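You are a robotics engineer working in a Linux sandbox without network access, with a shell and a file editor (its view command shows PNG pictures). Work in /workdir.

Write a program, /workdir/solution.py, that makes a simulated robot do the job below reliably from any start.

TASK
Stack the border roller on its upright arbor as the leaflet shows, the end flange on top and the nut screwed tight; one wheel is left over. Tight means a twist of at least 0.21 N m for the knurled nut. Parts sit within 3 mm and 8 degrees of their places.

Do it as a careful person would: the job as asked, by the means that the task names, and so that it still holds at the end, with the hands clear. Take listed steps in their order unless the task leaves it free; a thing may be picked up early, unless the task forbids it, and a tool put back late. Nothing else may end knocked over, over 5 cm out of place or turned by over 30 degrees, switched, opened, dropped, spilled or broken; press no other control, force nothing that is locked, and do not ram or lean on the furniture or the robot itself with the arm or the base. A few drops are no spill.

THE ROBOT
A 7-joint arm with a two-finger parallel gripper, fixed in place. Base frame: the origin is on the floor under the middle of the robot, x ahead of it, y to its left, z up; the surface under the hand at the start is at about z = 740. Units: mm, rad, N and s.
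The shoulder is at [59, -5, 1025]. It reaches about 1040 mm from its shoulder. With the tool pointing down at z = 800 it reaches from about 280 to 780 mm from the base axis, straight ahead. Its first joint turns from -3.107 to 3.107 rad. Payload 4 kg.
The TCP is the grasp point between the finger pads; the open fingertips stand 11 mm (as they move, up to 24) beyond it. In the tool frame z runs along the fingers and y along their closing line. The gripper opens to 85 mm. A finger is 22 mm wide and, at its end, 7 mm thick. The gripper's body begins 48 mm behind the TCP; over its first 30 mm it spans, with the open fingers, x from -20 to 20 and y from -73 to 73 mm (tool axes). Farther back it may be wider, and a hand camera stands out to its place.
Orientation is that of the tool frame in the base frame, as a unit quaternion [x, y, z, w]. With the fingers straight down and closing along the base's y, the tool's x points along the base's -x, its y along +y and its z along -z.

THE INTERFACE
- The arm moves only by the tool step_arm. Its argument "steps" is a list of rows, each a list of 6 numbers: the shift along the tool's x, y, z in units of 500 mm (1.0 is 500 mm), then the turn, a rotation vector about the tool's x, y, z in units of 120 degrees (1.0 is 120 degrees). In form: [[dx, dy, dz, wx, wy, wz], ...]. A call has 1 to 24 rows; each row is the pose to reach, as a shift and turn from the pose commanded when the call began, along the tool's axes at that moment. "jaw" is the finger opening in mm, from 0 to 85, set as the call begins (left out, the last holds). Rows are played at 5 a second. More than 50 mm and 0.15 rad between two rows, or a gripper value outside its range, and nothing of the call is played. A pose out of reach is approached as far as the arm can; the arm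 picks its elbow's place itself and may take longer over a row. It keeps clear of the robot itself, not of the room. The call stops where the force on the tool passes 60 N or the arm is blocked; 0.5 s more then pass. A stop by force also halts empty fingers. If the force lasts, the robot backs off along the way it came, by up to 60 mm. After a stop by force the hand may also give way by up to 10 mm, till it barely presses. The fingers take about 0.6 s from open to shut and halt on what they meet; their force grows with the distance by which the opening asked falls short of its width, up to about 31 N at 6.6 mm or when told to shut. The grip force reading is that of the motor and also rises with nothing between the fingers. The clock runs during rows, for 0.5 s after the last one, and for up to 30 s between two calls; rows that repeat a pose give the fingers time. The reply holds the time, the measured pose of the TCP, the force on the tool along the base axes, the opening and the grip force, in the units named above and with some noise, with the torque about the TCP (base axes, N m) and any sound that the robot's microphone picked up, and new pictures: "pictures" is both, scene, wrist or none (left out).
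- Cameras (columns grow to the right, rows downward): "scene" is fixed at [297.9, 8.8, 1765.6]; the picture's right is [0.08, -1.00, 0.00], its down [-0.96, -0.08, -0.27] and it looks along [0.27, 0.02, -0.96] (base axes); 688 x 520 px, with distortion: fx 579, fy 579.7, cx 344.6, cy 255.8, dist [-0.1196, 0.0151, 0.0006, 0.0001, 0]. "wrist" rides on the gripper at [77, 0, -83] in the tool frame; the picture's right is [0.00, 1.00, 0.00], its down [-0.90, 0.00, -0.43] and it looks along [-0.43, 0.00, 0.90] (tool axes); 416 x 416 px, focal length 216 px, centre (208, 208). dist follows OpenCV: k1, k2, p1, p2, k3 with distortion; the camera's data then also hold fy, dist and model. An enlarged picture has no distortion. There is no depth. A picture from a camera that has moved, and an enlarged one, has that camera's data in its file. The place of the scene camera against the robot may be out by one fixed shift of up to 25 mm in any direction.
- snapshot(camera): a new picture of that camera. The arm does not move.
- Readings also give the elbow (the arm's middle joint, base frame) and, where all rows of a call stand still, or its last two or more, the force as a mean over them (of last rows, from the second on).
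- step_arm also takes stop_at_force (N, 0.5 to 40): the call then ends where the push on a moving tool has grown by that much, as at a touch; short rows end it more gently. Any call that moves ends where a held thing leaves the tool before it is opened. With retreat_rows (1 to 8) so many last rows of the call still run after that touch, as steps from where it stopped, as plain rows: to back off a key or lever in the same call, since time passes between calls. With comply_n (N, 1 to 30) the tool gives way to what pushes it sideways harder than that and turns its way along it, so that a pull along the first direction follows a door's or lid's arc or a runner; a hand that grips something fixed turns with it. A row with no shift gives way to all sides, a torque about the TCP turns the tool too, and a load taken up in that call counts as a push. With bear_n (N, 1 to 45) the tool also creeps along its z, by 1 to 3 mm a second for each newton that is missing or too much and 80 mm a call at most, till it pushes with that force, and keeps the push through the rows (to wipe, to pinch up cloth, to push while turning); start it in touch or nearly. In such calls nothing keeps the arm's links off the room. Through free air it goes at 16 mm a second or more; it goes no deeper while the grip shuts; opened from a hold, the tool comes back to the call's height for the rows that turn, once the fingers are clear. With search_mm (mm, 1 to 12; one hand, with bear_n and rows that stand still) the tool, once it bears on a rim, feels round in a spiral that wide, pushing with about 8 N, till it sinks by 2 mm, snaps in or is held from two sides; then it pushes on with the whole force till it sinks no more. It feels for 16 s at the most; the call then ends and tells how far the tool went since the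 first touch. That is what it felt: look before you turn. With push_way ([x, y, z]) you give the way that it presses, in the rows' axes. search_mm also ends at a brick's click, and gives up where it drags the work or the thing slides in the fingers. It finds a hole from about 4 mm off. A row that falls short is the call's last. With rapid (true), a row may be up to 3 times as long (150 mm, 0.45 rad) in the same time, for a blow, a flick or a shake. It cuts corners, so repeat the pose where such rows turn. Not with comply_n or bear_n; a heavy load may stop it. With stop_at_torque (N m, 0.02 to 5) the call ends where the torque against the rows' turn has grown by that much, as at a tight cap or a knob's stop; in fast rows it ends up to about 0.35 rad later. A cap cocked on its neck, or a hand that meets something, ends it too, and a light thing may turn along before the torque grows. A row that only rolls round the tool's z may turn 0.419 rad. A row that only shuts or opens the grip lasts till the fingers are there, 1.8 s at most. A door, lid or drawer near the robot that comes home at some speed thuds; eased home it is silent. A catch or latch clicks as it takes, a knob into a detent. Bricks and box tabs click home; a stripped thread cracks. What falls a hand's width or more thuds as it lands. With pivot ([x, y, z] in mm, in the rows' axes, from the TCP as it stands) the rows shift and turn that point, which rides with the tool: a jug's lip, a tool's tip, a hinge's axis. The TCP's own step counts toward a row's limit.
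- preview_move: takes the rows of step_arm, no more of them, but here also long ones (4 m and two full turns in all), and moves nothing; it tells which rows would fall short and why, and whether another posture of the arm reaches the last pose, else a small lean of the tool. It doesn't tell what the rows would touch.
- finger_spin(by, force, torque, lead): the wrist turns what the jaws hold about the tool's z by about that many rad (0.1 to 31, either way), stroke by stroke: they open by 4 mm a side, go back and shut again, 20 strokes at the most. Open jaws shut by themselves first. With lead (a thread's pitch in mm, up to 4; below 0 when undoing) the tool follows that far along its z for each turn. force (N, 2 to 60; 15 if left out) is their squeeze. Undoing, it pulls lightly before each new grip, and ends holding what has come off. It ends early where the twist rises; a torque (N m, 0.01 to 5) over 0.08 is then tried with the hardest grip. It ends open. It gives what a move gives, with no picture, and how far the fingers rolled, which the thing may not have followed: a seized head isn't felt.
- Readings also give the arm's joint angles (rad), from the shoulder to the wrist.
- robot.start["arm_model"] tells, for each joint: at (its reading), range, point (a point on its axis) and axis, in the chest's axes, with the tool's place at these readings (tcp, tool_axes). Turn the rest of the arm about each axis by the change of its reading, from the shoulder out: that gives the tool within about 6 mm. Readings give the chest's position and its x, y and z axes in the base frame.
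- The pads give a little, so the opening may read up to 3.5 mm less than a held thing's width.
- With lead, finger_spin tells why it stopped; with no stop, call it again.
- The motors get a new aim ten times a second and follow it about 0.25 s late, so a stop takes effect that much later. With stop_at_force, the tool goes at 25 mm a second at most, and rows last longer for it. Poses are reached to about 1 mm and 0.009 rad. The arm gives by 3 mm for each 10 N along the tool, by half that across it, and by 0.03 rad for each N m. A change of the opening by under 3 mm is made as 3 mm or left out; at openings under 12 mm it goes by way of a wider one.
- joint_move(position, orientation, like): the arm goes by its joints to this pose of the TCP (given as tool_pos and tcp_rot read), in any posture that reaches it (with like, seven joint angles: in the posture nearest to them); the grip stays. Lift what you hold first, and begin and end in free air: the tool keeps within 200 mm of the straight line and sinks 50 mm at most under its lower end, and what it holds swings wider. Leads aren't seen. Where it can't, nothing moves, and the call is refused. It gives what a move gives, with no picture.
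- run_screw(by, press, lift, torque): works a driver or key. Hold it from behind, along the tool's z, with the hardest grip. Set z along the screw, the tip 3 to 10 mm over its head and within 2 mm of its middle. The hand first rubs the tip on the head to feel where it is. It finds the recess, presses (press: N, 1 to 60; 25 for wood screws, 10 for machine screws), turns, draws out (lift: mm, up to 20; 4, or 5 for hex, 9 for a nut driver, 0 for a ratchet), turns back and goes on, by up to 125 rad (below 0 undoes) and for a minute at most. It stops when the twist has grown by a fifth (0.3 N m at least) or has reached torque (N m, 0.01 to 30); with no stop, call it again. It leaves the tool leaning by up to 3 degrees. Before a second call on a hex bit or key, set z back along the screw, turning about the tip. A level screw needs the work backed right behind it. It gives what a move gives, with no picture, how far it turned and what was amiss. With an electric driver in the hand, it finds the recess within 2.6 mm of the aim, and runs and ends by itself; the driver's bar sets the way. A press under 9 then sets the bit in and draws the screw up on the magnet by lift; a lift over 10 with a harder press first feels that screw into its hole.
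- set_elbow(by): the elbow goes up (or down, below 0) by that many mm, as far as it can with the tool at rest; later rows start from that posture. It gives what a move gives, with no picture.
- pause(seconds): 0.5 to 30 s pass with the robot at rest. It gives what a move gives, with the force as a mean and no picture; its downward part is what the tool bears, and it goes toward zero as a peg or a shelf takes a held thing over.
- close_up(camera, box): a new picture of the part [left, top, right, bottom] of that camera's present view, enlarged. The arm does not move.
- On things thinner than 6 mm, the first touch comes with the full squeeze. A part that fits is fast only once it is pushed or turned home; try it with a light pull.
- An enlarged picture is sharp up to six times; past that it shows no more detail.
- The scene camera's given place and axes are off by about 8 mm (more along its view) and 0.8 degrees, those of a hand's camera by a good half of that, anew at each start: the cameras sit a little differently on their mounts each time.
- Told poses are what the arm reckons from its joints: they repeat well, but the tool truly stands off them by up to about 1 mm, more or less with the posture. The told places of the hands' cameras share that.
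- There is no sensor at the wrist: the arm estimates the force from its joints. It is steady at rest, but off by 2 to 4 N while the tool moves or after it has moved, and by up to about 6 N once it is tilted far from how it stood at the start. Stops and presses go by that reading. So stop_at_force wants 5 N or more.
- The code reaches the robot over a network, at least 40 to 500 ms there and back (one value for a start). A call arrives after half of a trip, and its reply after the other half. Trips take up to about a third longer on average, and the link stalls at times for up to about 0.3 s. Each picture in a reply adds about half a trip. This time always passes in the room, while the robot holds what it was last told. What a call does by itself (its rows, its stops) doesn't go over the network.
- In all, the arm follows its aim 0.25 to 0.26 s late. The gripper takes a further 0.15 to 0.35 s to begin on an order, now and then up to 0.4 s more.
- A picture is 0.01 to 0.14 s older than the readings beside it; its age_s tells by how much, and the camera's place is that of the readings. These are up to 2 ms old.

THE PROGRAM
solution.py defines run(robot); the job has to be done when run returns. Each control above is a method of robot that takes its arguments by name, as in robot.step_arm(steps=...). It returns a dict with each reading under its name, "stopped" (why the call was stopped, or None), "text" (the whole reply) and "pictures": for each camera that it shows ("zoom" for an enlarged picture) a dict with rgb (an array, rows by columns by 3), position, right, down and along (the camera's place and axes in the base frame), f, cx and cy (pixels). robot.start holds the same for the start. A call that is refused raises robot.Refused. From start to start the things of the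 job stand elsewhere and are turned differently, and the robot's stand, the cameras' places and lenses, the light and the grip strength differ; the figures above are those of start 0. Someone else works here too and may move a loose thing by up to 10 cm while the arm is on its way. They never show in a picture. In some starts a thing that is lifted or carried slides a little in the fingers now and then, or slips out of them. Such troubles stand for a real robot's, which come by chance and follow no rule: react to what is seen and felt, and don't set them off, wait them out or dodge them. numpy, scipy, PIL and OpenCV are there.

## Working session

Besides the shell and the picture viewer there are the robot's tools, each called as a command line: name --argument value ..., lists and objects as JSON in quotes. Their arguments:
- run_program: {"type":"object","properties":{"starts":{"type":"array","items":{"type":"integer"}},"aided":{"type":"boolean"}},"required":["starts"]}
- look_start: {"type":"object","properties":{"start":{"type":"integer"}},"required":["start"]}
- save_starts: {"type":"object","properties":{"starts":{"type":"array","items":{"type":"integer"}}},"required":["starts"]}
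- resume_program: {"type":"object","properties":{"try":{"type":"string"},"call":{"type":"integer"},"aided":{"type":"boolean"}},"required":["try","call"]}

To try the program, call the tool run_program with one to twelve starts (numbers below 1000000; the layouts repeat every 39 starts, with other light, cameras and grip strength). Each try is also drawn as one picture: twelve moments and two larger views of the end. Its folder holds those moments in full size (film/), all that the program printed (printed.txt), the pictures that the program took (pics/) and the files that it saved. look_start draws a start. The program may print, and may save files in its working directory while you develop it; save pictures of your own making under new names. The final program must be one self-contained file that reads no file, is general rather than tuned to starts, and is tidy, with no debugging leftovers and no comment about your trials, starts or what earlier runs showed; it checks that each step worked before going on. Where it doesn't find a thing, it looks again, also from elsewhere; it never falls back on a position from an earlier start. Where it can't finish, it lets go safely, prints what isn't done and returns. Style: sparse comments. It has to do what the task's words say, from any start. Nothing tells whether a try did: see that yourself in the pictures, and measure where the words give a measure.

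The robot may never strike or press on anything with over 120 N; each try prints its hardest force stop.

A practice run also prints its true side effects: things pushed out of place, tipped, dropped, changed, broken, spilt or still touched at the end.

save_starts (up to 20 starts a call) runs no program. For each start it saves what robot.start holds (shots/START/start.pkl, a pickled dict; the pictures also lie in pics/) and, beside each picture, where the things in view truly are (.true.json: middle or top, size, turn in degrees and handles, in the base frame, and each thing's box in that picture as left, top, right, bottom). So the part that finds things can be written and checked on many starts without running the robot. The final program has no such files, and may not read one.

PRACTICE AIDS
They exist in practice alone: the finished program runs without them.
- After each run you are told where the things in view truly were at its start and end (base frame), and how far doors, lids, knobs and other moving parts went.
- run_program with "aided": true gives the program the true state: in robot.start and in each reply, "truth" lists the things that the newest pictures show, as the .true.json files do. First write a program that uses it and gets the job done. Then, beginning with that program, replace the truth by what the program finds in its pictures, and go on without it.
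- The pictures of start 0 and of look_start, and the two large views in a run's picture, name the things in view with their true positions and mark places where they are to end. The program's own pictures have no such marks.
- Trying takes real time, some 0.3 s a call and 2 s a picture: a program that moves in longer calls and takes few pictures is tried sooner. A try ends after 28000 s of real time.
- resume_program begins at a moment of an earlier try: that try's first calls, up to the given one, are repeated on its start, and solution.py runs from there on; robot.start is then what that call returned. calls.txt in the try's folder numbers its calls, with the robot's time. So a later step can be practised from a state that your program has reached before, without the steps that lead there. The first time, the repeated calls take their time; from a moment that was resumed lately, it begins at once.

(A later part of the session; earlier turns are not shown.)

```bash
cd /workdir && cat src/a_head.py src/b_view.py src/c_arbor.py
```

```text
"""Stack the border roller on its arbor, add the end flange and screw the nut tight."""
from collections import namedtuple
from contextlib import suppress
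from functools import lru_cache
from itertools import product

import cv2
import numpy as np
from scipy import ndimage
from scipy.optimize import least_squares
from scipy.spatial import Delaunay
from scipy.spatial.distance import cdist
from scipy.spatial.transform import Rotation as Rot

TABLE = 740.0
UP = np.array([0.0, 0.0, 1.0])

# The arbor; heights are above the table.
PLATE_HALF = np.array([39.0, 64.0])
PLATE_TOP = 8.0
WASHERS = np.array([[27.0, 52.0], [-27.0, 52.0], [-27.0, -52.0], [27.0, -52.0]])
WASHER_RADIUS, WASHER_TOP, BOLT_TOP = 10.0, 9.5, 16.0
COLLAR_RADIUS, COLLAR_TOP = 23.0, 40.0
BAR_HALF, BAR_RADIUS, BAR_TOP = 8.0, 11.4, 164.0
STUD_RADIUS, STUD_TOP = 3.0, 189.3
THREAD_TOP, PITCH = 181.0, 1.25

CAMERA_AT = np.array([77.0, 0.0, -83.0])
CAMERA_AXES = Rot.from_matrix(np.array([[0, 1, 0], [-0.9021, 0, -0.4315], [-0.4315, 0, 0.9021]]).T)


class Trouble(Exception):
    """The job cannot go on."""


class Lost(Exception):
    """The part is no longer held as it should be."""


def unit(angle):
    angle = np.asarray(angle, float)
    return np.stack([np.cos(angle), np.sin(angle), np.zeros_like(angle)], -1)


def unit_length(vectors):
    return vectors / np.linalg.norm(vectors, axis=-1, keepdims=True)


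def bearing(vector):
    return np.arctan2(vector[1], vector[0])


def spin(angle):
    return Rot.from_rotvec(UP * angle)


def wrap(angle, period=2 * np.pi):
    return (angle + period / 2) % period - period / 2


def at(xy, z):
    xy = np.asarray(xy, float)[..., :2]
    return np.concatenate([xy, np.broadcast_to(z, xy.shape[:-1])[..., None]], -1)


def circle(count):
    return unit((np.arange(count) + 0.5) * 2 * np.pi / count)


class View:
    """A picture with its camera; mount is the camera's shift and turn from its told pose."""

    def __init__(self, picture, mount=None, chain=None, white=None):
        self.rgb = np.array(picture["rgb"], np.float32)
        self.told_at = np.array(picture["position"], float)
        self.told_axes = Rot.from_matrix(np.array([picture[k] for k in ("right", "down", "along")]).T)
        self.focal = np.array([picture["f"], picture.get("fy", picture["f"])], float)
        self.centre = np.array([picture["cx"], picture["cy"]], float) - 0.5
        self.dist = picture.get("dist")
        self.chain = chain
        self.white = table_colour(self.rgb) if white is None else white
        self.set_mount(np.zeros(6) if mount is None else mount)

    def set_mount(self, mount):
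        self.origin = self.told_at + self.told_axes.apply(mount[:3])
        self.axes = (self.told_axes * Rot.from_rotvec(mount[3:])).as_matrix()

    def project(self, points):
        local = (points - self.origin) @ self.axes
        xy = local[..., :2] / np.maximum(local[..., 2:], 1e-3)
        if self.dist is not None:
            k1, k2, p1, p2, k3 = self.dist
            x, y = xy[..., 0], xy[..., 1]
            r2 = x * x + y * y
            gain = np.where(r2 < 2, 1 + k1 * r2 + k2 * r2 ** 2 + k3 * r2 ** 3, 1)
            xy = np.stack([x * gain + 2 * p1 * x * y + p2 * (r2 + 2 * x * x),
                           y * gain + p1 * (r2 + 2 * y * y) + 2 * p2 * x * y], -1)
        return xy * self.focal + self.centre

    def sample(self, points, image=None):
        """The image's values at these points of the room, NaN outside the picture."""
        image = self.rgb if image is None else image
        pixels = np.clip(self.project(points), -1e4, 1e4).astype(np.float32)
        flat = pixels.reshape(-1, 2)
        grid = np.resize(flat, (len(flat) // 1024 + 1, 1024, 2))
        values = cv2.remap(image, grid, None, cv2.INTER_LINEAR, borderValue=(np.nan,) * 4)
        return values.reshape(-1, *image.shape[2:])[:len(flat)].reshape(pixels.shape[:-1] + image.shape[2:])

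    def blank(self, points):
        """Take what lies within these points' outline out of the picture."""
        hull = cv2.convexHull(np.int32(np.clip(self.project(points), -1e4, 1e4)))
        self.rgb[cv2.fillConvexPoly(np.zeros(self.rgb.shape[:2], np.uint8), hull, 1) > 0] = np.nan

    def mm_per_pixel(self, point):
        return (point - self.origin) @ self.axes[:, 2] / self.focal[0]


def table_colour(rgb):
    pixels = rgb[::4, ::4].reshape(-1, 3)
    top = pixels.max(1)
    plain = (top > 0.6 * np.percentile(top, 90)) & (pixels.min(1) > 0.68 * top)
    return np.median(pixels[plain] if plain.any() else pixels, 0) + 1


def tones(rgb, white):
    """Lightness, redness and yellowness against a white, on a log scale."""
    r, g, b = np.moveaxis(np.log((rgb + 12) / (white + 12)), -1, 0)
    return np.stack([(r + g + b) / 3, r - g, (r + g) / 2 - b], -1).astype(np.float32)


def ground(low, high, step, z):
    x, y = np.meshgrid(np.arange(low[0], high[0], step), np.arange(low[1], high[1], step), indexing="ij")
    return at(np.stack([x, y], -1), z)


def peaks(score, size, floor):
    best = (score == ndimage.maximum_filter(score, size)) & (score > floor)
    return sorted(zip(*np.nonzero(best)), key=lambda ij: -score[ij])


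def plate_paint(tone):
    dark = np.clip((-tone[..., 0] - 0.3) / 0.3, 0, 1)
    green = np.clip((-tone[..., 1] - 0.04) / 0.1, 0, 1)
    return np.nan_to_num(dark * green)


def find_plates(view):
    """Likely places of the arbor's plate, as (score, x, y, yaw), the best first."""
    step = 2.5
    points = ground((0, -900), (1050, 900), step, TABLE + PLATE_TOP)
    paint = plate_paint(tones(view.sample(points), view.white))
    patch = ground((-90, -90), (91, 91), step, 0).reshape(-1, 3)
    yaws = np.radians(np.arange(0, 180, 5))
    scores = []
    for yaw in yaws:
        local = np.abs(spin(-yaw).apply(patch)[:, :2])
        outside = (local - PLATE_HALF).max(1)
        washer = np.linalg.norm(local - WASHERS[0], axis=1)
        green = (outside < -1) & (washer > WASHER_RADIUS + 1) & (np.linalg.norm(local, axis=1) > 30)
        rim = (outside > 3) & (outside < 14)
        bright = washer < WASHER_RADIUS - 2
        kernel = green / green.sum() - rim / rim.sum() - 0.5 * bright / bright.sum()
        scores.append(cv2.filter2D(paint, -1, kernel.reshape(73, 73).astype(np.float32)))
    best, which = np.max(scores, 0), np.argmax(scores, 0)
    found = []
    for ij in peaks(best, 31, 0.25)[:3]:
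        x, y = points[ij][:2]
        ahead = bearing((x, y))
        found.append((best[ij], x, y, ahead + wrap(yaws[which[ij]] - ahead, np.pi)))
    return found


def edge_offsets(view, points, normals, reach, image):
    """Along each normal: where the image falls most steeply, and how steeply."""
    step = view.mm_per_pixel(points.mean(0)) / 2
    along = np.arange(-np.ceil(reach / step) - 2, np.ceil(reach / step) + 3) * step
    values = view.sample(points[:, None] + along[:, None] * normals[:, None], image)
    fall = np.nan_to_num(values[:, :-4] - values[:, 4:])
    best = fall.argmax(1)
    strength = fall.max(1)
    near = np.abs(np.arange(fall.shape[1]) - best[:, None]) <= 4
    weight = np.clip(fall - 0.6 * strength[:, None], 0, None) * near + 1e-9
    return weight @ along[2:-2] / weight.sum(1), strength


def find_discs(view, centres, radius, span):
    """Bright level discs that stand off these centres by one common shift; NaN for those not seen."""
    grey = cv2.GaussianBlur(np.log(view.rgb.mean(2) + 30), (0, 0), 1.0)
    ring, step = circle(32), radius / 12
    shifts = ground((-span, -span), (span, span), step, 0).reshape(-1, 1, 1, 3)
    inner, outer = (view.sample(shifts + centres[:, None] + ring * (radius + d), grey) for d in (-step, step))
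    score = np.tanh(np.nan_to_num(inner - outer) / 0.15).mean((1, 2))
    found = centres + shifts[score.argmax()].ravel()
    ring = circle(64)
    design = np.c_[ring[:, :2], np.ones(len(ring))]
    for centre in found:
        for reach in (radius / 5, radius / 8):
            offset, strength = edge_offsets(view, centre + ring * radius, ring, reach, grey)
            weight = np.clip(strength / max(np.percentile(strength, 70), 0.04), 0, 1)
            fit = least_squares(lambda x: weight * (design @ x - offset), np.zeros(3),
                                loss="cauchy", f_scale=radius / 60)
            centre[:2] += fit.x[:2]
        agree = (np.abs(design @ fit.x - offset) < radius / 30) & (weight > 0.25)
        if agree.mean() < 0.65 or abs(fit.x[2]) > radius / 8:
            centre[:] = np.nan
    return found


class Arbor:
    """The arbor's foot and yaw, fitted together with the hand camera's mount and the joints' offsets."""

    def __init__(self, x, y, yaw):
        self.foot, self.yaw = np.array([x, y, TABLE]), yaw
        self.mount, self.offsets = np.zeros(6), np.zeros(7)
        self.sightings = []

    def as_told(self, points, chain):
        """Where the arm, with its joints' points and axes in chain, reckons these true points to be."""
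        joints, axes = chain
        return points - self.offsets @ np.cross(axes, points[..., None, :] - joints)

    def marks(self, chain):
        """The four washers and the stud's top."""
        marks = np.vstack([at(WASHERS, WASHER_TOP), UP * STUD_TOP])
        return self.as_told(self.foot + spin(self.yaw).apply(marks), chain)

    def blank_out(self, view, above):
        """Take the bar and the stud out of the view, as far as they stand above this z."""
        low, ceiling = above - self.foot[2], view.origin[2] - self.foot[2] - 25
        for ring, high in ((circle(4) * (BAR_RADIUS + 0.7), BAR_TOP + 2), (circle(12) * 4.7, STUD_TOP)):
            if low < min(high, ceiling):
                points = np.vstack([at(ring, low), at(ring, min(high, ceiling))])
                view.blank(self.as_told(self.foot + spin(self.yaw).apply(points), view.chain))

    def sight(self, view, which, radius, span):
        view.set_mount(self.mount)
        found = find_discs(view, self.marks(view.chain)[which], radius, span)
        seen = ~np.isnan(found[:, 0])
        if seen.any():
            self.sightings.append((view, np.array(which)[seen], view.project(found[seen])))
        return seen.sum()

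    def misfits(self):
        """How far each sighting lies from its mark, in mm."""
        misfits = []
        for view, which, pixels in self.sightings:
            view.set_mount(self.mount)
            marks = self.marks(view.chain)[which]
            misfits.append((view.project(marks) - pixels) * view.mm_per_pixel(marks)[:, None])
        return np.concatenate(misfits).ravel()

    def fit(self):
        spread = np.r_[5, 5, 10, [0.01] * 3, [0.002] * 7]

        def residuals(x):
            self.foot, self.yaw, self.mount, self.offsets = x[:3], x[3], x[4:10], x[10:]
            return np.r_[self.misfits() / 0.3, (x[2] - TABLE) / 2, x[4:] / spread]

        start = np.r_[self.foot, self.yaw, self.mount, self.offsets]
        residuals(least_squares(residuals, start, x_scale="jac", loss="soft_l1", f_scale=2).x)
        return self.mount
```

```bash
cd /workdir && cat src/d_parts.py src/d_poses.py src/d_sheet.py
```

```text
# Redness and yellowness of the paints.
PAINTS = dict(grey=(0, 0), wood=(0.17, 0.34), blue=(-0.25, -0.7), red=(0.85, 0.5), gold=(0.18, 0.92), green=(-0.38, 0.19))
SQUARE_HALF = 8.37
GRID = 2.0

# bands: (inner radius, outer radius, paint) on the top face; circles: its edges; bore: None for a square hole;
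# hub: how far the hole's mouth stands above that face.
Kind = namedtuple("Kind", "name radius height bands circles bore hub", defaults=[0])


def wheel(name, height, paint):
    return Kind(name, 28, height, ((12.5, 17, "wood"), (19.5, 24, paint)), (18.25, 24.95), None)


STRIPE = wheel("stripe wheel", 13, "blue")
ZIGZAG = wheel("zigzag wheel", 22, "red")
DIAMOND = wheel("diamond wheel", 30, "gold")
DOT = wheel("dot wheel", 22, "green")
SPACER = Kind("spacer wheel", 21, 12, ((12, 19, "wood"), (24, 28, "grey")), (20.95,), None)
FLANGE = Kind("end flange", 24, 10, ((8, 14, "grey"), (14, 21, "grey")), (24.05,), 4.25)
NUT = Kind("knurled nut", 16, 15, ((6, 13, "gold"), (20, 24, "grey")), (15.1,), 4.25)
UPTURNED_NUT = NUT._replace(circles=(15.4,), bore=4.0, hub=5.5)
KINDS = STRIPE, ZIGZAG, DIAMOND, DOT, SPACER, FLANGE, NUT
OTHER_SIDE = {NUT: UPTURNED_NUT, UPTURNED_NUT: NUT}


class Part(namedtuple("Part", "kind top rot")):
    """A part with the middle of its top face and its axes."""

    @classmethod
    def lying(cls, kind, place, rot):
        """The part flat on the table, turned about as rot says."""
        return cls(kind, at(place, TABLE + kind.height), spin(bearing(rot.apply([1, 0, 0]))))

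    @classmethod
    def on_rim(cls, kind, place, azimuth):
        """The part standing on the table, its top facing towards azimuth."""
        top = at(place, TABLE + kind.radius) + unit(azimuth) * kind.height / 2
        return cls(kind, top, spin(azimuth) * Rot.from_euler("y", np.pi / 2))

    @property
    def axis(self):
        return self.rot.apply(UP)

    @property
    def tilt(self):
        return np.arccos(np.clip(self.axis[2], -1, 1))

    @property
    def middle(self):
        return self.top - self.axis * self.kind.height / 2

    @property
    def bottom(self):
        return self.top - self.axis * self.kind.height

    @property
    def level(self):
        return self.tilt * self.kind.radius < 2.8 and abs(self.bottom[2] - TABLE) < 3

    @property
    def flat(self):
        """Level on the table and the right way up."""
        return self.level and self.kind is not UPTURNED_NUT

    def is_a(self, kind):
        return self.kind.name == kind.name

    def flipped(self):
        return Part(OTHER_SIDE.get(self.kind, self.kind), self.bottom, self.rot * Rot.from_euler("x", np.pi))

    def gap(self, point):
        return np.linalg.norm((self.middle - point)[:2])

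    def distance(self, points):
        x, y, z = self.rot.inv().apply(points - self.middle).T
        return np.maximum(np.hypot(x, y) - self.kind.radius, np.abs(z) - self.kind.height / 2)

    def moved(self, old, new):
        """The part after riding along from one pose to another."""
        turn = new[1] * old[1].inv()
        return Part(self.kind, new[0] + turn.apply(self.top - old[0]), turn * self.rot)

    def ring(self, radius, count=12):
        return self.top + self.rot.apply(circle(count) * radius - UP * self.kind.hub)


def forgiving(residuals):
    """Residuals whose squares grow only slowly for outliers."""
    return np.sign(residuals) * np.sqrt(4 * np.log1p(residuals ** 2 / 4))


def paint_of(tone):
    return np.linalg.norm(tone[..., None, 1:] - np.array(list(PAINTS.values()), np.float32), axis=-1).argmin(-1)


def outline(kind):
    """Points on the top face's edges with normals that lead off the face, and which of them are the hole's."""
    ring = circle(48)
    if kind.bore:
        hole, inward = circle(24) * kind.bore, -circle(24)
    else:
        sides = np.repeat(unit(np.arange(4) * np.pi / 2), 9, 0)
        hole, inward = sides * SQUARE_HALF + np.cross(UP, sides) * np.tile(np.linspace(-6, 6, 9), 4)[:, None], -sides
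    points = np.vstack([ring * radius - UP * kind.hub for radius in kind.circles] + [hole])
    normals = np.vstack([ring] * len(kind.circles) + [inward])
    return points, normals, np.arange(len(points)) >= len(points) - len(hole)


def first_edges(view, tone, points, normals, reach, step):
    """Along each normal: the first clear change of colour, and how strong it is."""
    along = np.arange(-np.ceil(reach / step) - 2, np.ceil(reach / step) + 3) * step
    values = view.sample(points[:, None] + along[:, None] * normals[:, None], tone)
    change = np.nan_to_num(np.linalg.norm(values[:, 4:] - values[:, :-4], axis=-1))
    crest = (change == ndimage.maximum_filter1d(change, 3, axis=1)) & (change >= 0.4 * change.max(1, keepdims=True))
    best = crest.argmax(1)
    strength = change[np.arange(len(best)), best]
    near = np.abs(np.arange(change.shape[1]) - best[:, None]) <= 2
    weight = np.clip(change - 0.6 * strength[:, None], 0, None) * near + 1e-9
    return points + (weight @ along[2:-2] / weight.sum(1))[:, None] * normals, strength


def rough_face(view, tone, part, span, step):
    """The part shifted by up to span, and turned, to where its edges stand out best."""
    points, normals, hole = outline(part.kind)

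    def score(tops, rot, which):
        where, across = tops[:, None] + rot.apply(points[which]), rot.apply(normals[which]) * step
        change = np.linalg.norm(view.sample(where + across, tone) - view.sample(where - across, tone), axis=-1)
        return np.tanh(np.nan_to_num(change) / 0.3).mean(1)

    across, along = (np.arange(-(reach // size), reach // size + 1) * size for reach, size in zip(span, (step, 2 * step)))
    tops = part.top + part.rot.apply(np.stack(np.meshgrid(across, across, along), -1).reshape(-1, 3))
    top = tops[score(tops, part.rot, ~hole | bool(part.kind.bore)).argmax()]
    if part.kind.bore:
        return part._replace(top=top)
    rots = [part.rot * spin(turn) for turn in np.radians(np.arange(-45, 45, 5))]
    return Part(part.kind, top, max(rots, key=lambda rot: score(top[None], rot, hole)[0]))


def paint_share(view, part):
    """How much of the face shows its paint or glares, on the ring where that is least."""
    shares = []
    for *radii, paint in part.kind.bands:
        for radius in radii:
            colours = view.sample(part.ring(radius, 36))
            glare = colours[:, 0] > (view.white[0] + 250) / 2
            right = glare | (paint_of(tones(colours, view.white)) == list(PAINTS).index(paint))
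            shown = ~np.isnan(colours[:, 0])
            if radius < part.kind.radius and shown.any():
                shares.append(right[shown].mean())
    return min(shares, default=0)


def fit_face(view, part, span, sway):
    """The part fitted to its edges, or None; span is the search across and along its axis, sway how far it may tip."""
    pixel = max(view.mm_per_pixel(part.top), 0.25)
    sigma = 0.7 * pixel / view.mm_per_pixel(part.top)
    tone = cv2.GaussianBlur(tones(view.rgb, view.white), (0, 0), sigma) * np.float32([1, 1.5, 1.5])
    points, normals, hole = outline(part.kind)
    start = rough_face(view, tone, part, span, max(1.0, pixel))
    spread = np.r_[span[0], span[0], span[1], sway, sway, 1e-3 if part.kind.bore else 1]
    grain = 0.06 + pixel / 4

    def placed(x):
        return Part(part.kind, start.top + start.rot.apply(x[:3] * spread[:3]), start.rot * Rot.from_rotvec(x[3:] * spread[3:]))

    def misfit(x):
        _, top, rot = placed(x)
        normal = rot.apply(UP)
        met = view.origin + rays * (((top - view.origin) @ normal + points[:, 2]) / (rays @ normal))[:, None]
        return ((rot.inv().apply(met - top) - points) * normals).sum(1)

    x = np.zeros(6)
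    for reach in (2.2, 1.4, 0.8):
        _, top, rot = placed(x)
        edges, strength = first_edges(view, tone, top + rot.apply(points), rot.apply(normals), reach + pixel, pixel / 2)
        rays, weight = edges - view.origin, np.clip(strength / 0.15, 0, 1)
        x = least_squares(lambda x: np.r_[forgiving(weight * misfit(x) / grain), x], x, x_scale="jac").x
    shown = ~np.isnan(view.sample(edges, tone)[:, 0])
    agree = (np.abs(misfit(x)) < 0.3 + 2 * grain) & (weight > 0.3) & shown
    part, share = placed(x), agree[~hole].sum() / max(shown[~hole].sum(), 28)
    view.debug = agree[hole].sum() / max(shown[hole].sum(), 1), share, paint_share(view, part), edges, misfit(x), agree, part, shown[hole].sum()
    found = share > 0.5 and paint_share(view, part) > 0.3
    if part.is_a(NUT):  # brass changes its colour with the light; the hole tells which side is up
        found = (found or share > 0.9) and (agree[hole].mean() > 0.55 or np.isnan(view.sample(part.top)[0]))
    return part if found else None


def ground_in(view, height):
    """A grid of points at this height above the table that covers the view."""
    drop = view.origin[2] - TABLE
    middle = view.origin - view.axes[:, 2] * drop / view.axes[2, 2]
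    half = drop * min(1.3, 1.6 * max(view.rgb.shape) / 2 / view.focal[0])
    return ground(middle - half, middle + half, GRID, TABLE + height)


def mean_between(image, inner, outer):
    """At each point of such a grid, the mean over a ring around it."""
    radii = np.hypot(*np.meshgrid(*[np.arange(-15, 16) * GRID] * 2))
    band = ((radii >= inner) & (radii <= outer)).astype(np.float32)
    return cv2.filter2D(image, -1, band / band.sum())


def find_parts(view):
    """The parts that lie flat on the table in this view, with their scores."""
    tone = tones(view.rgb, view.white)
    paint = paint_of(tone)
    found = []
    for kind in KINDS:
        points = ground_in(view, kind.height)
        layers = [tone[..., 0]] + [paint == list(PAINTS).index(name) for _, _, name in kind.bands]
        layers = view.sample(points, np.float32(np.dstack(layers)))
        whole = mean_between(np.float32(np.isnan(layers[..., 0])), 0, 29) < 1e-3
        light, *painted = np.moveaxis(np.nan_to_num(layers), -1, 0)
        face = mean_between(light, *kind.bands[0][:2])
        hole = face - mean_between(light, 0, 2.5 if kind.bore else 6)
        shares = [mean_between(layer, *band[:2]) for layer, band in zip(painted, kind.bands)]
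        score = whole * np.prod(shares, 0) * np.tanh(hole / 0.4)
        if kind is FLANGE:  # as grey as the table, but even, and with a shadow around it
            spread = mean_between(light ** 2, 8, 21) - mean_between(light, 8, 21) ** 2
            shadow = mean_between(light, 16, 21) - mean_between(light, 25, 29)
            score *= (spread < 0.13 ** 2) * (face > -0.6) * np.clip(shadow / 0.05 - 1, 0, 1)
        for ij in peaks(score, 21, 0.45):
            part = Part(kind, points[ij], spin(0))
            if kind not in (SPACER, FLANGE) or fit_face(view, part, (2, 0), 0.003):
                found.append((score[ij], part))
    return [(score, rough_face(view, tone, part, (0, 0), 1.5)) for score, part in distinct(found)]


def distinct(found):
    """Of scored parts that overlap, the best."""
    kept = []
    for score, part in sorted(found, key=lambda item: -item[0]):
        if all(part.gap(other.top) > 30 for _, other in kept):
            kept.append((score, part))
    return kept


def pose_scores(sights, kind, middles, axes, step):
    """For many poses at once: how well the face that is turned to each camera shows its edges and paints."""
    first = unit_length(np.cross(axes, [0.6, 0.8, 0.01]))
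    ring = circle(12)[:, :2] @ np.stack([first, np.cross(axes, first)], 1)
    bands = [((inner + outer) / 2, paint) for inner, outer, paint in kind.bands if outer < kind.radius]
    hole, slack = (kind.bore, step) if kind.bore else (SQUARE_HALF + 1, 3)
    contrast = 0.7 if kind is NUT else 0.25
    total = weights = 0
    for view, tone, paints in sights:
        towards = unit_length(view.origin - middles)
        slant = np.sum(towards * axes, 1)
        faces = (middles + np.sign(slant)[:, None] * axes * kind.height / 2)[:, None]

        def edge(centres, inner, outer):
            change = view.sample(centres + ring * inner, tone) - view.sample(centres + ring * outer, tone)
            return np.tanh(np.nan_to_num(np.linalg.norm(change, axis=-1)) / contrast).mean(1)

        if kind is NUT:  # face and side look alike, so the silhouette stands in for the face's edge
            upper = (ring @ towards[..., None] > 0) != (slant > 0)[:, None, None]
            rims = middles[:, None] + axes[:, None] * np.where(upper, kind.height / 2, UPTURNED_NUT.hub - kind.height / 2)
            edges, uneven = [edge(rims, 15.6 - step, 15.6 + step)], edge(faces, 6, 8)
        else:
            edges = [edge(faces, radius - step, radius + step) for radius in kind.circles]
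            uneven = edge(faces, kind.bands[0][0] + 1, kind.bands[0][1] - 1)
        edges.append(edge(faces, hole - slack, hole + slack))
        painted = [np.nan_to_num(view.sample(faces + ring * radius, paints[paint])).mean(1) for radius, paint in bands]
        weight = np.clip(3 * np.abs(slant) - 0.6, 0.3, 1)
        total, weights = total + weight * np.mean(edges, 0) * (1 - uneven) * (0.2 + np.prod(painted, 0)), weights + weight
    return total / weights


def likeliest_pose(views, kind, spot):
    """The best of many random poses near the spot, refined, with its score."""
    sights = []
    for view in views:
        tone = cv2.GaussianBlur(tones(view.rgb, view.white), (0, 0), 0.5 / view.mm_per_pixel(spot))
        paint = paint_of(tone)
        sights.append((view, tone, {name: np.float32(paint == index) for index, name in enumerate(PAINTS)}))
    random = np.random.default_rng(0)
    count = 80000
    axes = random.normal(size=(count, 3))
    axes[:count // 10, :2] = 0
    axes = unit_length(axes)
    resting = kind.radius * np.hypot(axes[:, 0], axes[:, 1]) + kind.height / 2 * np.abs(axes[:, 2])
    middles = at(spot[:2] + random.uniform(-34, 34, (count, 2)), TABLE + resting + 32 * random.uniform(size=count) ** 4)
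    best = np.argsort(-pose_scores(sights, kind, middles, axes, 2.5))[:60]
    middles, axes = middles[best], axes[best]
    for size in (3, 2.5, 2, 1.5, 1, 0.7, 0.5, 0.4, 0.3):
        jolts = random.normal(size=(2, len(middles), 60, 3)) * size * (np.arange(60) > 0)[:, None]
        middles, axes = middles[:, None] + jolts[0], unit_length(axes[:, None] + jolts[1] / kind.radius)
        scores = pose_scores(sights, kind, middles.reshape(-1, 3), axes.reshape(-1, 3), max(size * 0.8, 1)).reshape(-1, 60)
        best = np.arange(len(scores)), scores.argmax(1)
        middles, axes = middles[best], axes[best]
    best = scores.max(1).argmax()
    return scores.max(), Part(kind, middles[best] + axes[best] * kind.height / 2, Rot.align_vectors(axes[best], UP)[0])


def find_pose(views, kind, spot):
    """A part of this kind near the spot, lying any way up, or None."""
    score, guess = likeliest_pose(views, kind, spot)
    slants = np.array([unit_length(view.origin - guess.middle) @ guess.axis for view in views])
    for index in np.argsort(-np.abs(slants))[:2] if score > 0.33 else ():
        part = fit_face(views[index], guess if slants[index] > 0 else guess.flipped(), (1, 0.2), 0.01)
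        if part:
            return part if part.axis[2] > 0 else part.flipped()
    return None


def find_blots(view):
    """Places where something small stands out from the table, with their strengths."""
    points = ground_in(view, 20)
    tone = view.sample(points, tones(view.rgb, view.white))
    whole = mean_between(np.float32(np.isnan(tone[..., 0])), 0, 29) < 1e-3
    tone = np.nan_to_num(tone)
    around = np.stack([ndimage.median_filter(layer[::4, ::4], 15) for layer in np.moveaxis(tone, -1, 0)], -1)
    mark = np.tanh(np.linalg.norm(tone - cv2.resize(around, tone.shape[1::-1]), axis=-1) / 0.5)
    score = whole * mean_between(mark * (1 - plate_paint(tone)), 0, 18)
    return [(score[ij], points[ij]) for ij in peaks(score, 21, 0.15)]


class Leaflet:
    """The leaflet, by the middle of its lower edge and the way that it leans."""
    LEAN, HALF_WIDTH, HEIGHT, DEPTH = np.radians(30), 212, 268, 200
    STEPS = np.array([(u, v) for v in (239, 149, 57) for u in (-150, -50, 50, 150)], float)

    def __init__(self, x, y, yaw):
        self.foot, self.yaw = np.array([x, y, TABLE]), yaw

    def on_sheet(self, uv):
        rising = unit(self.yaw) * np.sin(self.LEAN) + UP * np.cos(self.LEAN)
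        return self.foot + uv[..., :1] * unit(self.yaw - np.pi / 2) + uv[..., 1:] * rising

    def distance(self, points):
        behind, aside, high = spin(-self.yaw).apply(points - self.foot).T
        before = high * np.sin(self.LEAN) - behind * np.cos(self.LEAN)
        return np.max([before, np.abs(aside) - self.HALF_WIDTH, high - self.HEIGHT, behind - self.DEPTH], 0)

    @classmethod
    def find(cls, view, arbor):
        """Match the grid of drawings and the green panel; None if they are not in view."""
        tone = tones(view.rgb, view.white)
        ink = np.clip((np.hypot(tone[..., 1], tone[..., 2]) - tone[..., 0] - 0.3) / 0.3, 0, 1)
        marks = cv2.GaussianBlur(np.float32(np.dstack([ink, plate_paint(tone), ink])), (0, 0), 1.5)
        drawn = (cls.STEPS[:8, None] + [[-14, 0], [0, 4], [0, -4], [14, 0]]).reshape(-1, 2)
        paper = (cls.STEPS[:11, None] + [[-34, 0], [34, 0]]).reshape(-1, 2)
        panel = np.array([151, 51]) + np.array([[-36, 0], [36, 0], [-27, 9], [27, 9], [-27, -9], [27, -9], [0, 25], [0, -25]])

        def score(feet, yaw):
            seen = [np.nan_to_num(view.sample(at(feet, 0)[:, None] + cls(0, 0, yaw).on_sheet(uv), marks))
                    for uv in (drawn, paper, panel)]
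            return (2 * seen[0][..., 0].mean(1) - 2 * seen[1][..., 0].mean(1) + seen[2][..., 1].mean(1)) / 3

        best = np.r_[arbor.foot[:2] + 250 * unit(arbor.yaw)[:2], arbor.yaw]
        for span, step, turn in ((240, 10, 0.1), (15, 2, 0.02)):
            feet = ground(best[:2] - span, best[:2] + span, step, 0).reshape(-1, 3)
            yaws = best[2] + np.arange(-7, 8) * turn
            scores = np.array([score(feet, yaw) for yaw in yaws])
            which, where = np.unravel_index(scores.argmax(), scores.shape)
            best = np.r_[feet[where, :2], yaws[which]]
        view.debug = scores.max()
        return cls(*best) if scores.max() > 0.55 else None

    def cell(self, step):
        return self.on_sheet(self.STEPS[step] + [[-45, -30], [45, -30], [45, 30], [-45, 30]])

    def read(self, view, step):
        """The wheel that this step adds: the one drawn in full colour in the middle of its cell."""
        patch = ground((-22, -12), (23, 13), 1.0, 0).reshape(-1, 3)[:, :2]
        blank = ground((-1, -15), (2, 16), 2.0, 0).reshape(-1, 3)[:, :2] * [36, 1]
        paper = np.median(view.sample(self.on_sheet(self.STEPS[step] + blank)), 0)
        paint = paint_of(tones(view.sample(self.on_sheet(self.STEPS[step] + patch)), paper))
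        share = dict(zip(PAINTS, np.bincount(paint, minlength=len(PAINTS)) / len(paint)))
        view.debug = share
        kind = max((STRIPE, ZIGZAG, DIAMOND, DOT), key=lambda kind: share[kind.bands[1][2]])
        if share[kind.bands[1][2]] > 0.1:
            return kind
        return SPACER if share["wood"] > 0.2 else None
```

```bash
cd /workdir && cat src/e_arm.py src/f_bench.py
```

```text
WRIST_BACK = 309.0


def lean(azimuth, tilt):
    """The tool with its camera towards azimuth and its fingers leaning that way by tilt."""
    return spin(azimuth) * Rot.from_euler("y", -tilt) * Rot.from_euler("x", np.pi)


def facing(rot):
    """The tool's azimuth, as lean takes it."""
    return bearing(rot.apply([0, 1, 0])) + np.pi / 2


def finger_tip(opening):
    """How far the fingertips stand beyond the TCP."""
    return np.sqrt(57.15 ** 2 - (opening / 2 - 6) ** 2) - 33


@lru_cache
def hand_shape(opening):
    """Points all over the hand, in the tool frame."""
    half, tip = opening / 2, finger_tip(opening)
    boxes = [((-11, half, tip - 7), (11, half + 7, tip)), ((-11, half, tip - 36), (11, half + 14, tip - 7)),
             ((-18, half - 5, tip - 70), (18, half + 32, tip - 36)), ((-20, 0, -100), (20, 75, -48)),
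             ((-53, 0, -124), (-30, 17, -87)), ((64, 0, -120), (100, 22, -85)), ((33, 0, -168), (78, 46, -140))]
    points = []
    for low, high in boxes:
        edges = [np.linspace(a, b, int((b - a) // 9) + 2) for a, b in zip(low, high)]
        points.append(np.stack(np.meshgrid(*edges), -1).reshape(-1, 3))
    points += [circle(16) * (40 if z > -200 else 50) + UP * z for z in range(-105, -360, -18)]
    return np.vstack(points + [side * [1, -1, 1] for side in points[:len(boxes)]])


def between(start, end):
    return np.linspace(start, end, int(np.linalg.norm(end - start) / 0.04) + 2)


class Kinematics:
    UNEASE = np.array([0, 0, 1, 0, 0.15, 0, 0.15])

    def __init__(self, start):
        model = start["arm_model"]
        chest, origin = np.array(start["chest axes"]).T, np.array(start["chest position"])
        self.rest = np.array(model["at"])
        self.low, self.high = (np.array(model["range"]) + [0.08, -0.08]).T
        self.points = np.array(model["point"]) @ chest.T + origin
        self.axes = np.array(model["axis"]) @ chest.T
        self.axes /= np.linalg.norm(self.axes, axis=1, keepdims=True)
        self.tcp = chest @ model["tcp"] + origin
        self.tool = Rot.from_matrix(chest @ np.array(model["tool_axes"]).T).as_matrix()

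    def forward(self, joints):
        """The TCP, the tool's axes, and each joint's point and axis."""
        turns = Rot.from_rotvec(self.axes * (joints - self.rest)[:, None]).as_matrix()
        rot, shift, points, axes = np.eye(3), np.zeros(3), [], []
        for point, axis, turn in zip(self.points, self.axes, turns):
            points.append(rot @ point + shift)
            axes.append(rot @ axis)
            shift = shift + rot @ (point - turn @ point)
            rot = rot @ turn
        return rot @ self.tcp + shift, rot @ self.tool, np.array(points), np.array(axes)

    def solve(self, position, rot, joints):
        goal = rot.as_matrix()
        for step in range(70):
            tcp, tool, points, axes = self.forward(joints)
            error = np.r_[(position - tcp) / 300, Rot.from_matrix(goal @ tool.T).as_rotvec()]
            if step > 35 and np.abs(error).max() < 1e-3:
                return joints
            jac = np.vstack([np.cross(axes, tcp - points).T / 300, axes.T])
            inverse = jac.T @ np.linalg.inv(jac @ jac.T + 1e-3 * np.eye(6))
            ease = -0.6 * self.UNEASE * joints * (step < 35)
            change = inverse @ (error - jac @ ease) + ease
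            joints = np.clip(joints + change / max(1, np.abs(change).max() / 0.4), self.low, self.high)
        return None

    def unease(self, joints):
        return self.UNEASE @ joints ** 2

    def track(self, way):
        return np.array([self.forward(joints)[0] for joints in way])

    def posture(self, position, rot):
        """The easiest elbow-up posture for this pose, or None."""
        wrist = position - rot.apply([0, 0, WRIST_BACK]) - self.points[1]
        if not 265 < np.linalg.norm(wrist) < 724:
            return None
        seeds = ([0, 1, 0], [0, -1, 0], [1.5, 1, -1.5], [-1.5, 1, 1.5], [2, -1, -1], [-2, -1, 1])
        found = [self.solve(position, rot, np.array([bearing(wrist), 0.6, 0, 1.5, *seed])) for seed in seeds]
        return min((q for q in found if q is not None and abs(q[2]) < 1), key=self.unease, default=None)

    def reaches(self, position, rot):
        return self.posture(position, rot) is not None

    def straight_way(self, joints, start, end):
        """Postures along the straight line between two poses, or None."""
        turn = (start[1].inv() * end[1]).as_rotvec()
        count = int(max(np.linalg.norm(end[0] - start[0]) / 20, np.linalg.norm(turn) / 0.08)) + 2
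        way = [joints]
        for share in np.linspace(0, 1, count)[1:]:
            joints = self.solve(start[0] + share * (end[0] - start[0]), start[1] * Rot.from_rotvec(share * turn), joints)
            if joints is None:
                return None
            way.extend(between(way[-1], joints)[1:])
        return way

    def joint_way(self, joints, end):
        """Postures along the way that the joints take to this pose, or None if the tool would sag too far."""
        goal = self.posture(*end)
        if goal is None:
            return None
        way = between(joints, goal)
        heights = self.track(way)[:, 2]
        return way if heights.min() > min(heights[0], heights[-1], TABLE + 320) - 42 else None


class Arm:
    """The robot's controls, with poses in the base frame."""

    def __init__(self, robot):
        self.robot = robot
        self.kinematics = Kinematics(robot.start)
        self.mount, self.white = np.zeros(6), None
        self.take(robot.start)
        self.aim = self.pose

    def take(self, reply):
        self.reply = reply
        self.pose = np.array(reply["tool_pos"], float), Rot.from_quat(reply["tcp_rot"])
        self.joints = np.array(reply["joint angles"], float)
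        self.chain = self.kinematics.forward(self.joints)[2:]
        self.force = np.array(reply["contact_force"], float)
        self.width = reply["width"]
        self.stopped = reply["stopped"]

    def move(self, position, rot=None, stride=40.0, **options):
        """Go straight there; False if something stopped the arm."""
        rot = self.aim[1] if rot is None else rot
        while True:
            here, axes = self.aim
            shift, turn = axes.inv().apply(position - here), (axes.inv() * rot).as_rotvec()
            count = int(np.ceil(max(np.linalg.norm(shift) / stride, np.linalg.norm(turn) / 0.12, 1)))
            parts = np.arange(1, min(count, 24) + 1) / count
            rows = np.outer(parts, np.r_[shift / 500, turn / np.radians(120)])
            self.take(self.robot.step_arm(steps=rows.tolist(), **options))
            self.aim = here + axes.apply(shift * parts[-1]), axes * Rot.from_rotvec(turn * parts[-1])
            astray = np.linalg.norm(self.aim[0] - self.pose[0]) > 10
            if self.stopped or astray or (self.aim[1].inv() * self.pose[1]).magnitude() > 0.08:
                self.aim = self.pose
                return False
            if count <= 24:
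                return True

    def grip(self, opening):
        self.take(self.robot.step_arm(steps=[[0.0] * 6], jaw=float(opening)))

    def feel_down(self):
        """Press down and feel round till the held part sinks."""
        way = self.aim[1].inv().apply(-UP).tolist()
        self.take(self.robot.step_arm(steps=[[0.0] * 6] * 2, bear_n=8, search_mm=4, push_way=way))
        self.aim = self.pose

    def screw(self, angle, torque):
        """Spin what the fingers hold; True if the twist rose to this torque."""
        self.take(self.robot.finger_spin(by=angle, force=15, torque=torque, lead=np.sign(angle) * PITCH))
        self.aim = self.pose
        return "twist" in (self.stopped or "")

    def swing(self, way):
        """Go along this way by the joints, in as many pieces as it takes to keep to it; False if that fails."""
        track, direct = self.kinematics.track(way), self.kinematics.track(np.linspace(way[0], way[-1], len(way)))
        position, rot = track[-1], Rot.from_matrix(self.kinematics.forward(way[-1])[1])
        bulge = np.linalg.norm(direct - np.linspace(track[0], position, len(way)), axis=1).max()
        if bulge < 90 and cdist(direct, track).min(1).max() < 15:
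            with suppress(self.robot.Refused):
                self.take(self.robot.joint_move(position=position.tolist(), orientation=rot.as_quat().tolist(),
                                                like=way[-1].tolist()))
                self.aim = self.pose if self.stopped else (position, rot)
                return not self.stopped
        half = len(way) // 2
        return half > 1 and self.swing(way[:half + 1]) and self.swing(way[half:])

    def picture(self, box=None):
        if box is None:
            picture = self.robot.snapshot(camera="wrist")["pictures"]["wrist"]
        else:
            picture = self.robot.close_up(camera="wrist", box=box)["pictures"]["zoom"]
        return View(picture, self.mount, self.chain, self.white)

    def close_up(self, points):
        """An enlarged wrist picture that holds these points."""
        wrist = self.robot.start["pictures"]["wrist"]
        position, rot = self.pose
        axes = (rot * CAMERA_AXES).as_matrix()
        told = dict(wrist, position=position + rot.apply(CAMERA_AT), **dict(zip(("right", "down", "along"), axes.T)))
        pixels = View(told, self.mount, white=1).project(np.reshape(points, (-1, 3)))
        size = np.array(wrist["rgb"].shape[1::-1])
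        half = np.clip(np.ptp(pixels, axis=0).max() / 2, size.min() / 12, size.min() / 2)
        middle = np.clip((pixels.min(0) + pixels.max(0)) / 2, half, size - half)
        return self.picture([int(round(v)) for v in np.r_[middle - half, middle + half]])


LEANING = np.radians(50)  # lets a wheel go all the way down with the hand beside the arbor
SPARE, LIFT = 16.0, 45.0
Grip = namedtuple("Grip", "cost part position rot tilt side_entry", defaults=[None])


def tool_tilt(kind):
    return 0.0 if kind is NUT else LEANING


def grip_pose(part, angle, tilt, raised=0.0):
    """The tool's pose that has the pads across the part's middle and their lowest corners just off its base."""
    rot = part.rot * lean(angle, tilt)
    corner = unit(angle) * (12 * tilt / LEANING - 11) + UP * (raised + (4 if part.kind is NUT else 2))
    return part.bottom + part.rot.apply(corner) - rot.apply([-11, 0, finger_tip(2 * part.kind.radius)]), rot


class Bench:
    """What stands on the table, and which grips and ways stay clear of it."""

    def __init__(self, kinematics):
        self.kinematics = kinematics
        self.arbor = self.leaflet = self.area = None
        self.parts, self.failed_grips = [], []
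        self.stack_top = COLLAR_TOP

    def clearance(self, points, but=None):
        """How far these points stay from everything that stands on the table."""
        if self.leaflet is None:
            return points[:, 2].min() - TABLE - Leaflet.HEIGHT
        local = spin(-self.arbor.yaw).apply(points - self.arbor.foot)
        across, out, high = np.abs(local[:, :2]), np.hypot(local[:, 0], local[:, 1]), local[:, 2]
        columns = (33, COLLAR_TOP), (29, self.stack_top), (BAR_RADIUS, BAR_TOP), (4, STUD_TOP)
        gaps = [np.maximum(out - radius, high - top) for radius, top in columns]
        gaps += [np.maximum((across - PLATE_HALF).max(1), high - PLATE_TOP), self.leaflet.distance(points),
                 np.maximum(np.linalg.norm(across - WASHERS[0], axis=1) - WASHER_RADIUS, high - BOLT_TOP)]
        return np.min(gaps + [part.distance(points) for part in self.parts if part is not but])

    def is_clear(self, way, opening, margin):
        """Whether hand and forearm keep this margin, and twice as much above the table, in all these postures."""
        for joints in way:
            tcp, tool, points, _ = self.kinematics.forward(joints)
            forearm = np.linspace(points[3], points[5], 12)[:, None] + 50 * np.vstack([circle(8), -UP])
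            body = np.vstack([hand_shape(round(opening)) @ tool.T + tcp, forearm.reshape(-1, 3)])
            if self.clearance(body) < margin or body[:, 2].min() < TABLE + 2 * margin:
                return False
        return True

    def room_at(self, spot):
        return self.clearance(at(spot, TABLE + 5)[None])

    def reaches(self, position, rot, rise):
        return self.kinematics.reaches(position + UP * rise, rot) and self.kinematics.reaches(position, rot)

    def plan_grip(self, part, tilt):
        """The best grip on this part with the tool at this tilt from its axis, or None."""
        shape = np.vstack([hand_shape(2 * part.kind.radius + spare)[::2] for spare in (0, SPARE)])
        failed = [grip.rot for grip in self.failed_grips if part.gap(grip.part.middle) < 15]
        itself = next((other for other in self.parts if np.allclose(other.middle, part.middle)), None)
        grips = []
        for angle, raised in product(np.radians(np.arange(0, 360, 6)), (0, 0.4 * part.kind.height)):
            position, rot = grip_pose(part, angle, tilt, raised)
            hand = position + rot.apply(shape)
            wrist = np.linalg.norm((position - rot.apply([0, 0, WRIST_BACK]) - self.kinematics.points[1])[:2])
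            room = self.clearance(hand, but=itself) if wrist > 275 and hand[:, 2].min() > TABLE + 1 else 0
            if room > 1.5:
                turn, skew = wrap(facing(rot) - bearing(part.top)), 0 if part.kind.bore else wrap(angle, np.pi / 2)
                cost = max(12 - room, 0) ** 2 / 25 + 0.6 * abs(turn) + 1.5 * skew ** 2 + max(350 - wrist, 0) / 60
                cost += 2 * (raised > 0) + 2.5 * (tilt != tool_tilt(part.kind)) + 1.5 * (tilt > LEANING) + 8 * (part.kind is UPTURNED_NUT)
                cost += sum(3 if (rot * other.inv()).magnitude() < 0.4 else 1 for other in failed)
                grips.append(Grip(cost, part, position, rot, tilt))
        grips.sort(key=lambda grip: grip.cost)
        for grip in grips:
            if self.reaches(grip.position, grip.rot, 200):
                return grip
        for grip in grips:
            entry = self.reaches(grip.position, grip.rot, LIFT) and self.side_entry(grip, shape)
            if entry:
                return grip._replace(cost=grip.cost + 4, side_entry=entry)
        return None

    def side_entry(self, grip, shape):
        """For a grip at the end of the arm's reach: a pose leaning outwards from which the way in is clear, or None."""
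        outwards = np.cross(unit(bearing(grip.position)), UP)
        for distance, turn, direction in product((40, 80, 140), (0.15, 0.3), circle(12)):
            way = [(grip.position + UP * 40 + share * at(distance * direction, 160),
                    Rot.from_rotvec(share * turn * outwards) * grip.rot) for share in np.linspace(0, 1, 13)]
            if self.clearance(np.vstack([position + rot.apply(shape) for position, rot in way])) > 2.5:
                if self.reaches(*way[-1], 100) and all(self.kinematics.reaches(*pose) for pose in way[3:-1:3]):
                    return way[-1]
        return None

    def best_grip(self, kind):
        """The best grip on a part of this kind, or None; one that lies askew is taken first."""
        parts = [part for part in self.parts if part.is_a(kind)]
        parts = [part for part in parts if not part.flat] or parts
        parts += [part.flipped() for part in parts if part.tilt > 1]
        grips = []
        for tilt in dict.fromkeys((tool_tilt(kind), 0.0, LEANING / 4, LEANING / 2, LEANING, np.pi / 2)):
            if all(grip.cost > 2.5 for grip in grips):
                grips += filter(None, (self.plan_grip(part, tilt) for part in parts))
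        return min(grips, key=lambda grip: grip.cost, default=None)

    def free_place(self, part, tilt):
        """A grip with this tilt for setting the part down where it can be taken better; the nut turns over by its rim."""
        spots = ground(self.area.min_bound, self.area.max_bound, 20, TABLE).reshape(-1, 3)
        spots = spots[self.area.find_simplex(spots[:, :2]) >= 0]
        room = np.array([self.room_at(spot) for spot in spots])
        cost = np.abs(np.linalg.norm(spots[:, :2], axis=1) - 620) + 3 * np.clip(110 - room, 0, None)
        for spot in spots[np.argsort(cost + 0.2 * np.linalg.norm(spots - part.top, axis=1))[:12]]:
            there = Part.lying(part.kind, spot, spin(0))
            again = there, tool_tilt(part.kind)
            if part.kind is UPTURNED_NUT and tilt == LEANING:
                there = Part.on_rim(part.kind, spot, bearing(spot) + np.pi / 2)
                again = there.flipped(), LEANING
            grip = self.room_at(spot) > part.kind.radius + 15 and self.plan_grip(there, tilt)
            if grip and not grip.side_entry and self.plan_grip(*again):
                return grip
        return None

    def missing(self, wanted):
        return [kind for kind in dict.fromkeys(wanted) if sum(part.is_a(kind) for part in self.parts) < wanted.count(kind)]

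    def on_table(self, view, point):
        """False for what only seems to lie there: drawings, and parts on the arbor."""
        sight = np.linspace(point, view.origin, 120)
        high, out = sight[:, 2] - TABLE, np.linalg.norm((sight - self.arbor.foot)[:, :2], axis=1)
        return self.leaflet.distance(sight).min() > 0 and not np.any((out < 14) & (high < STUD_TOP + 15))
```

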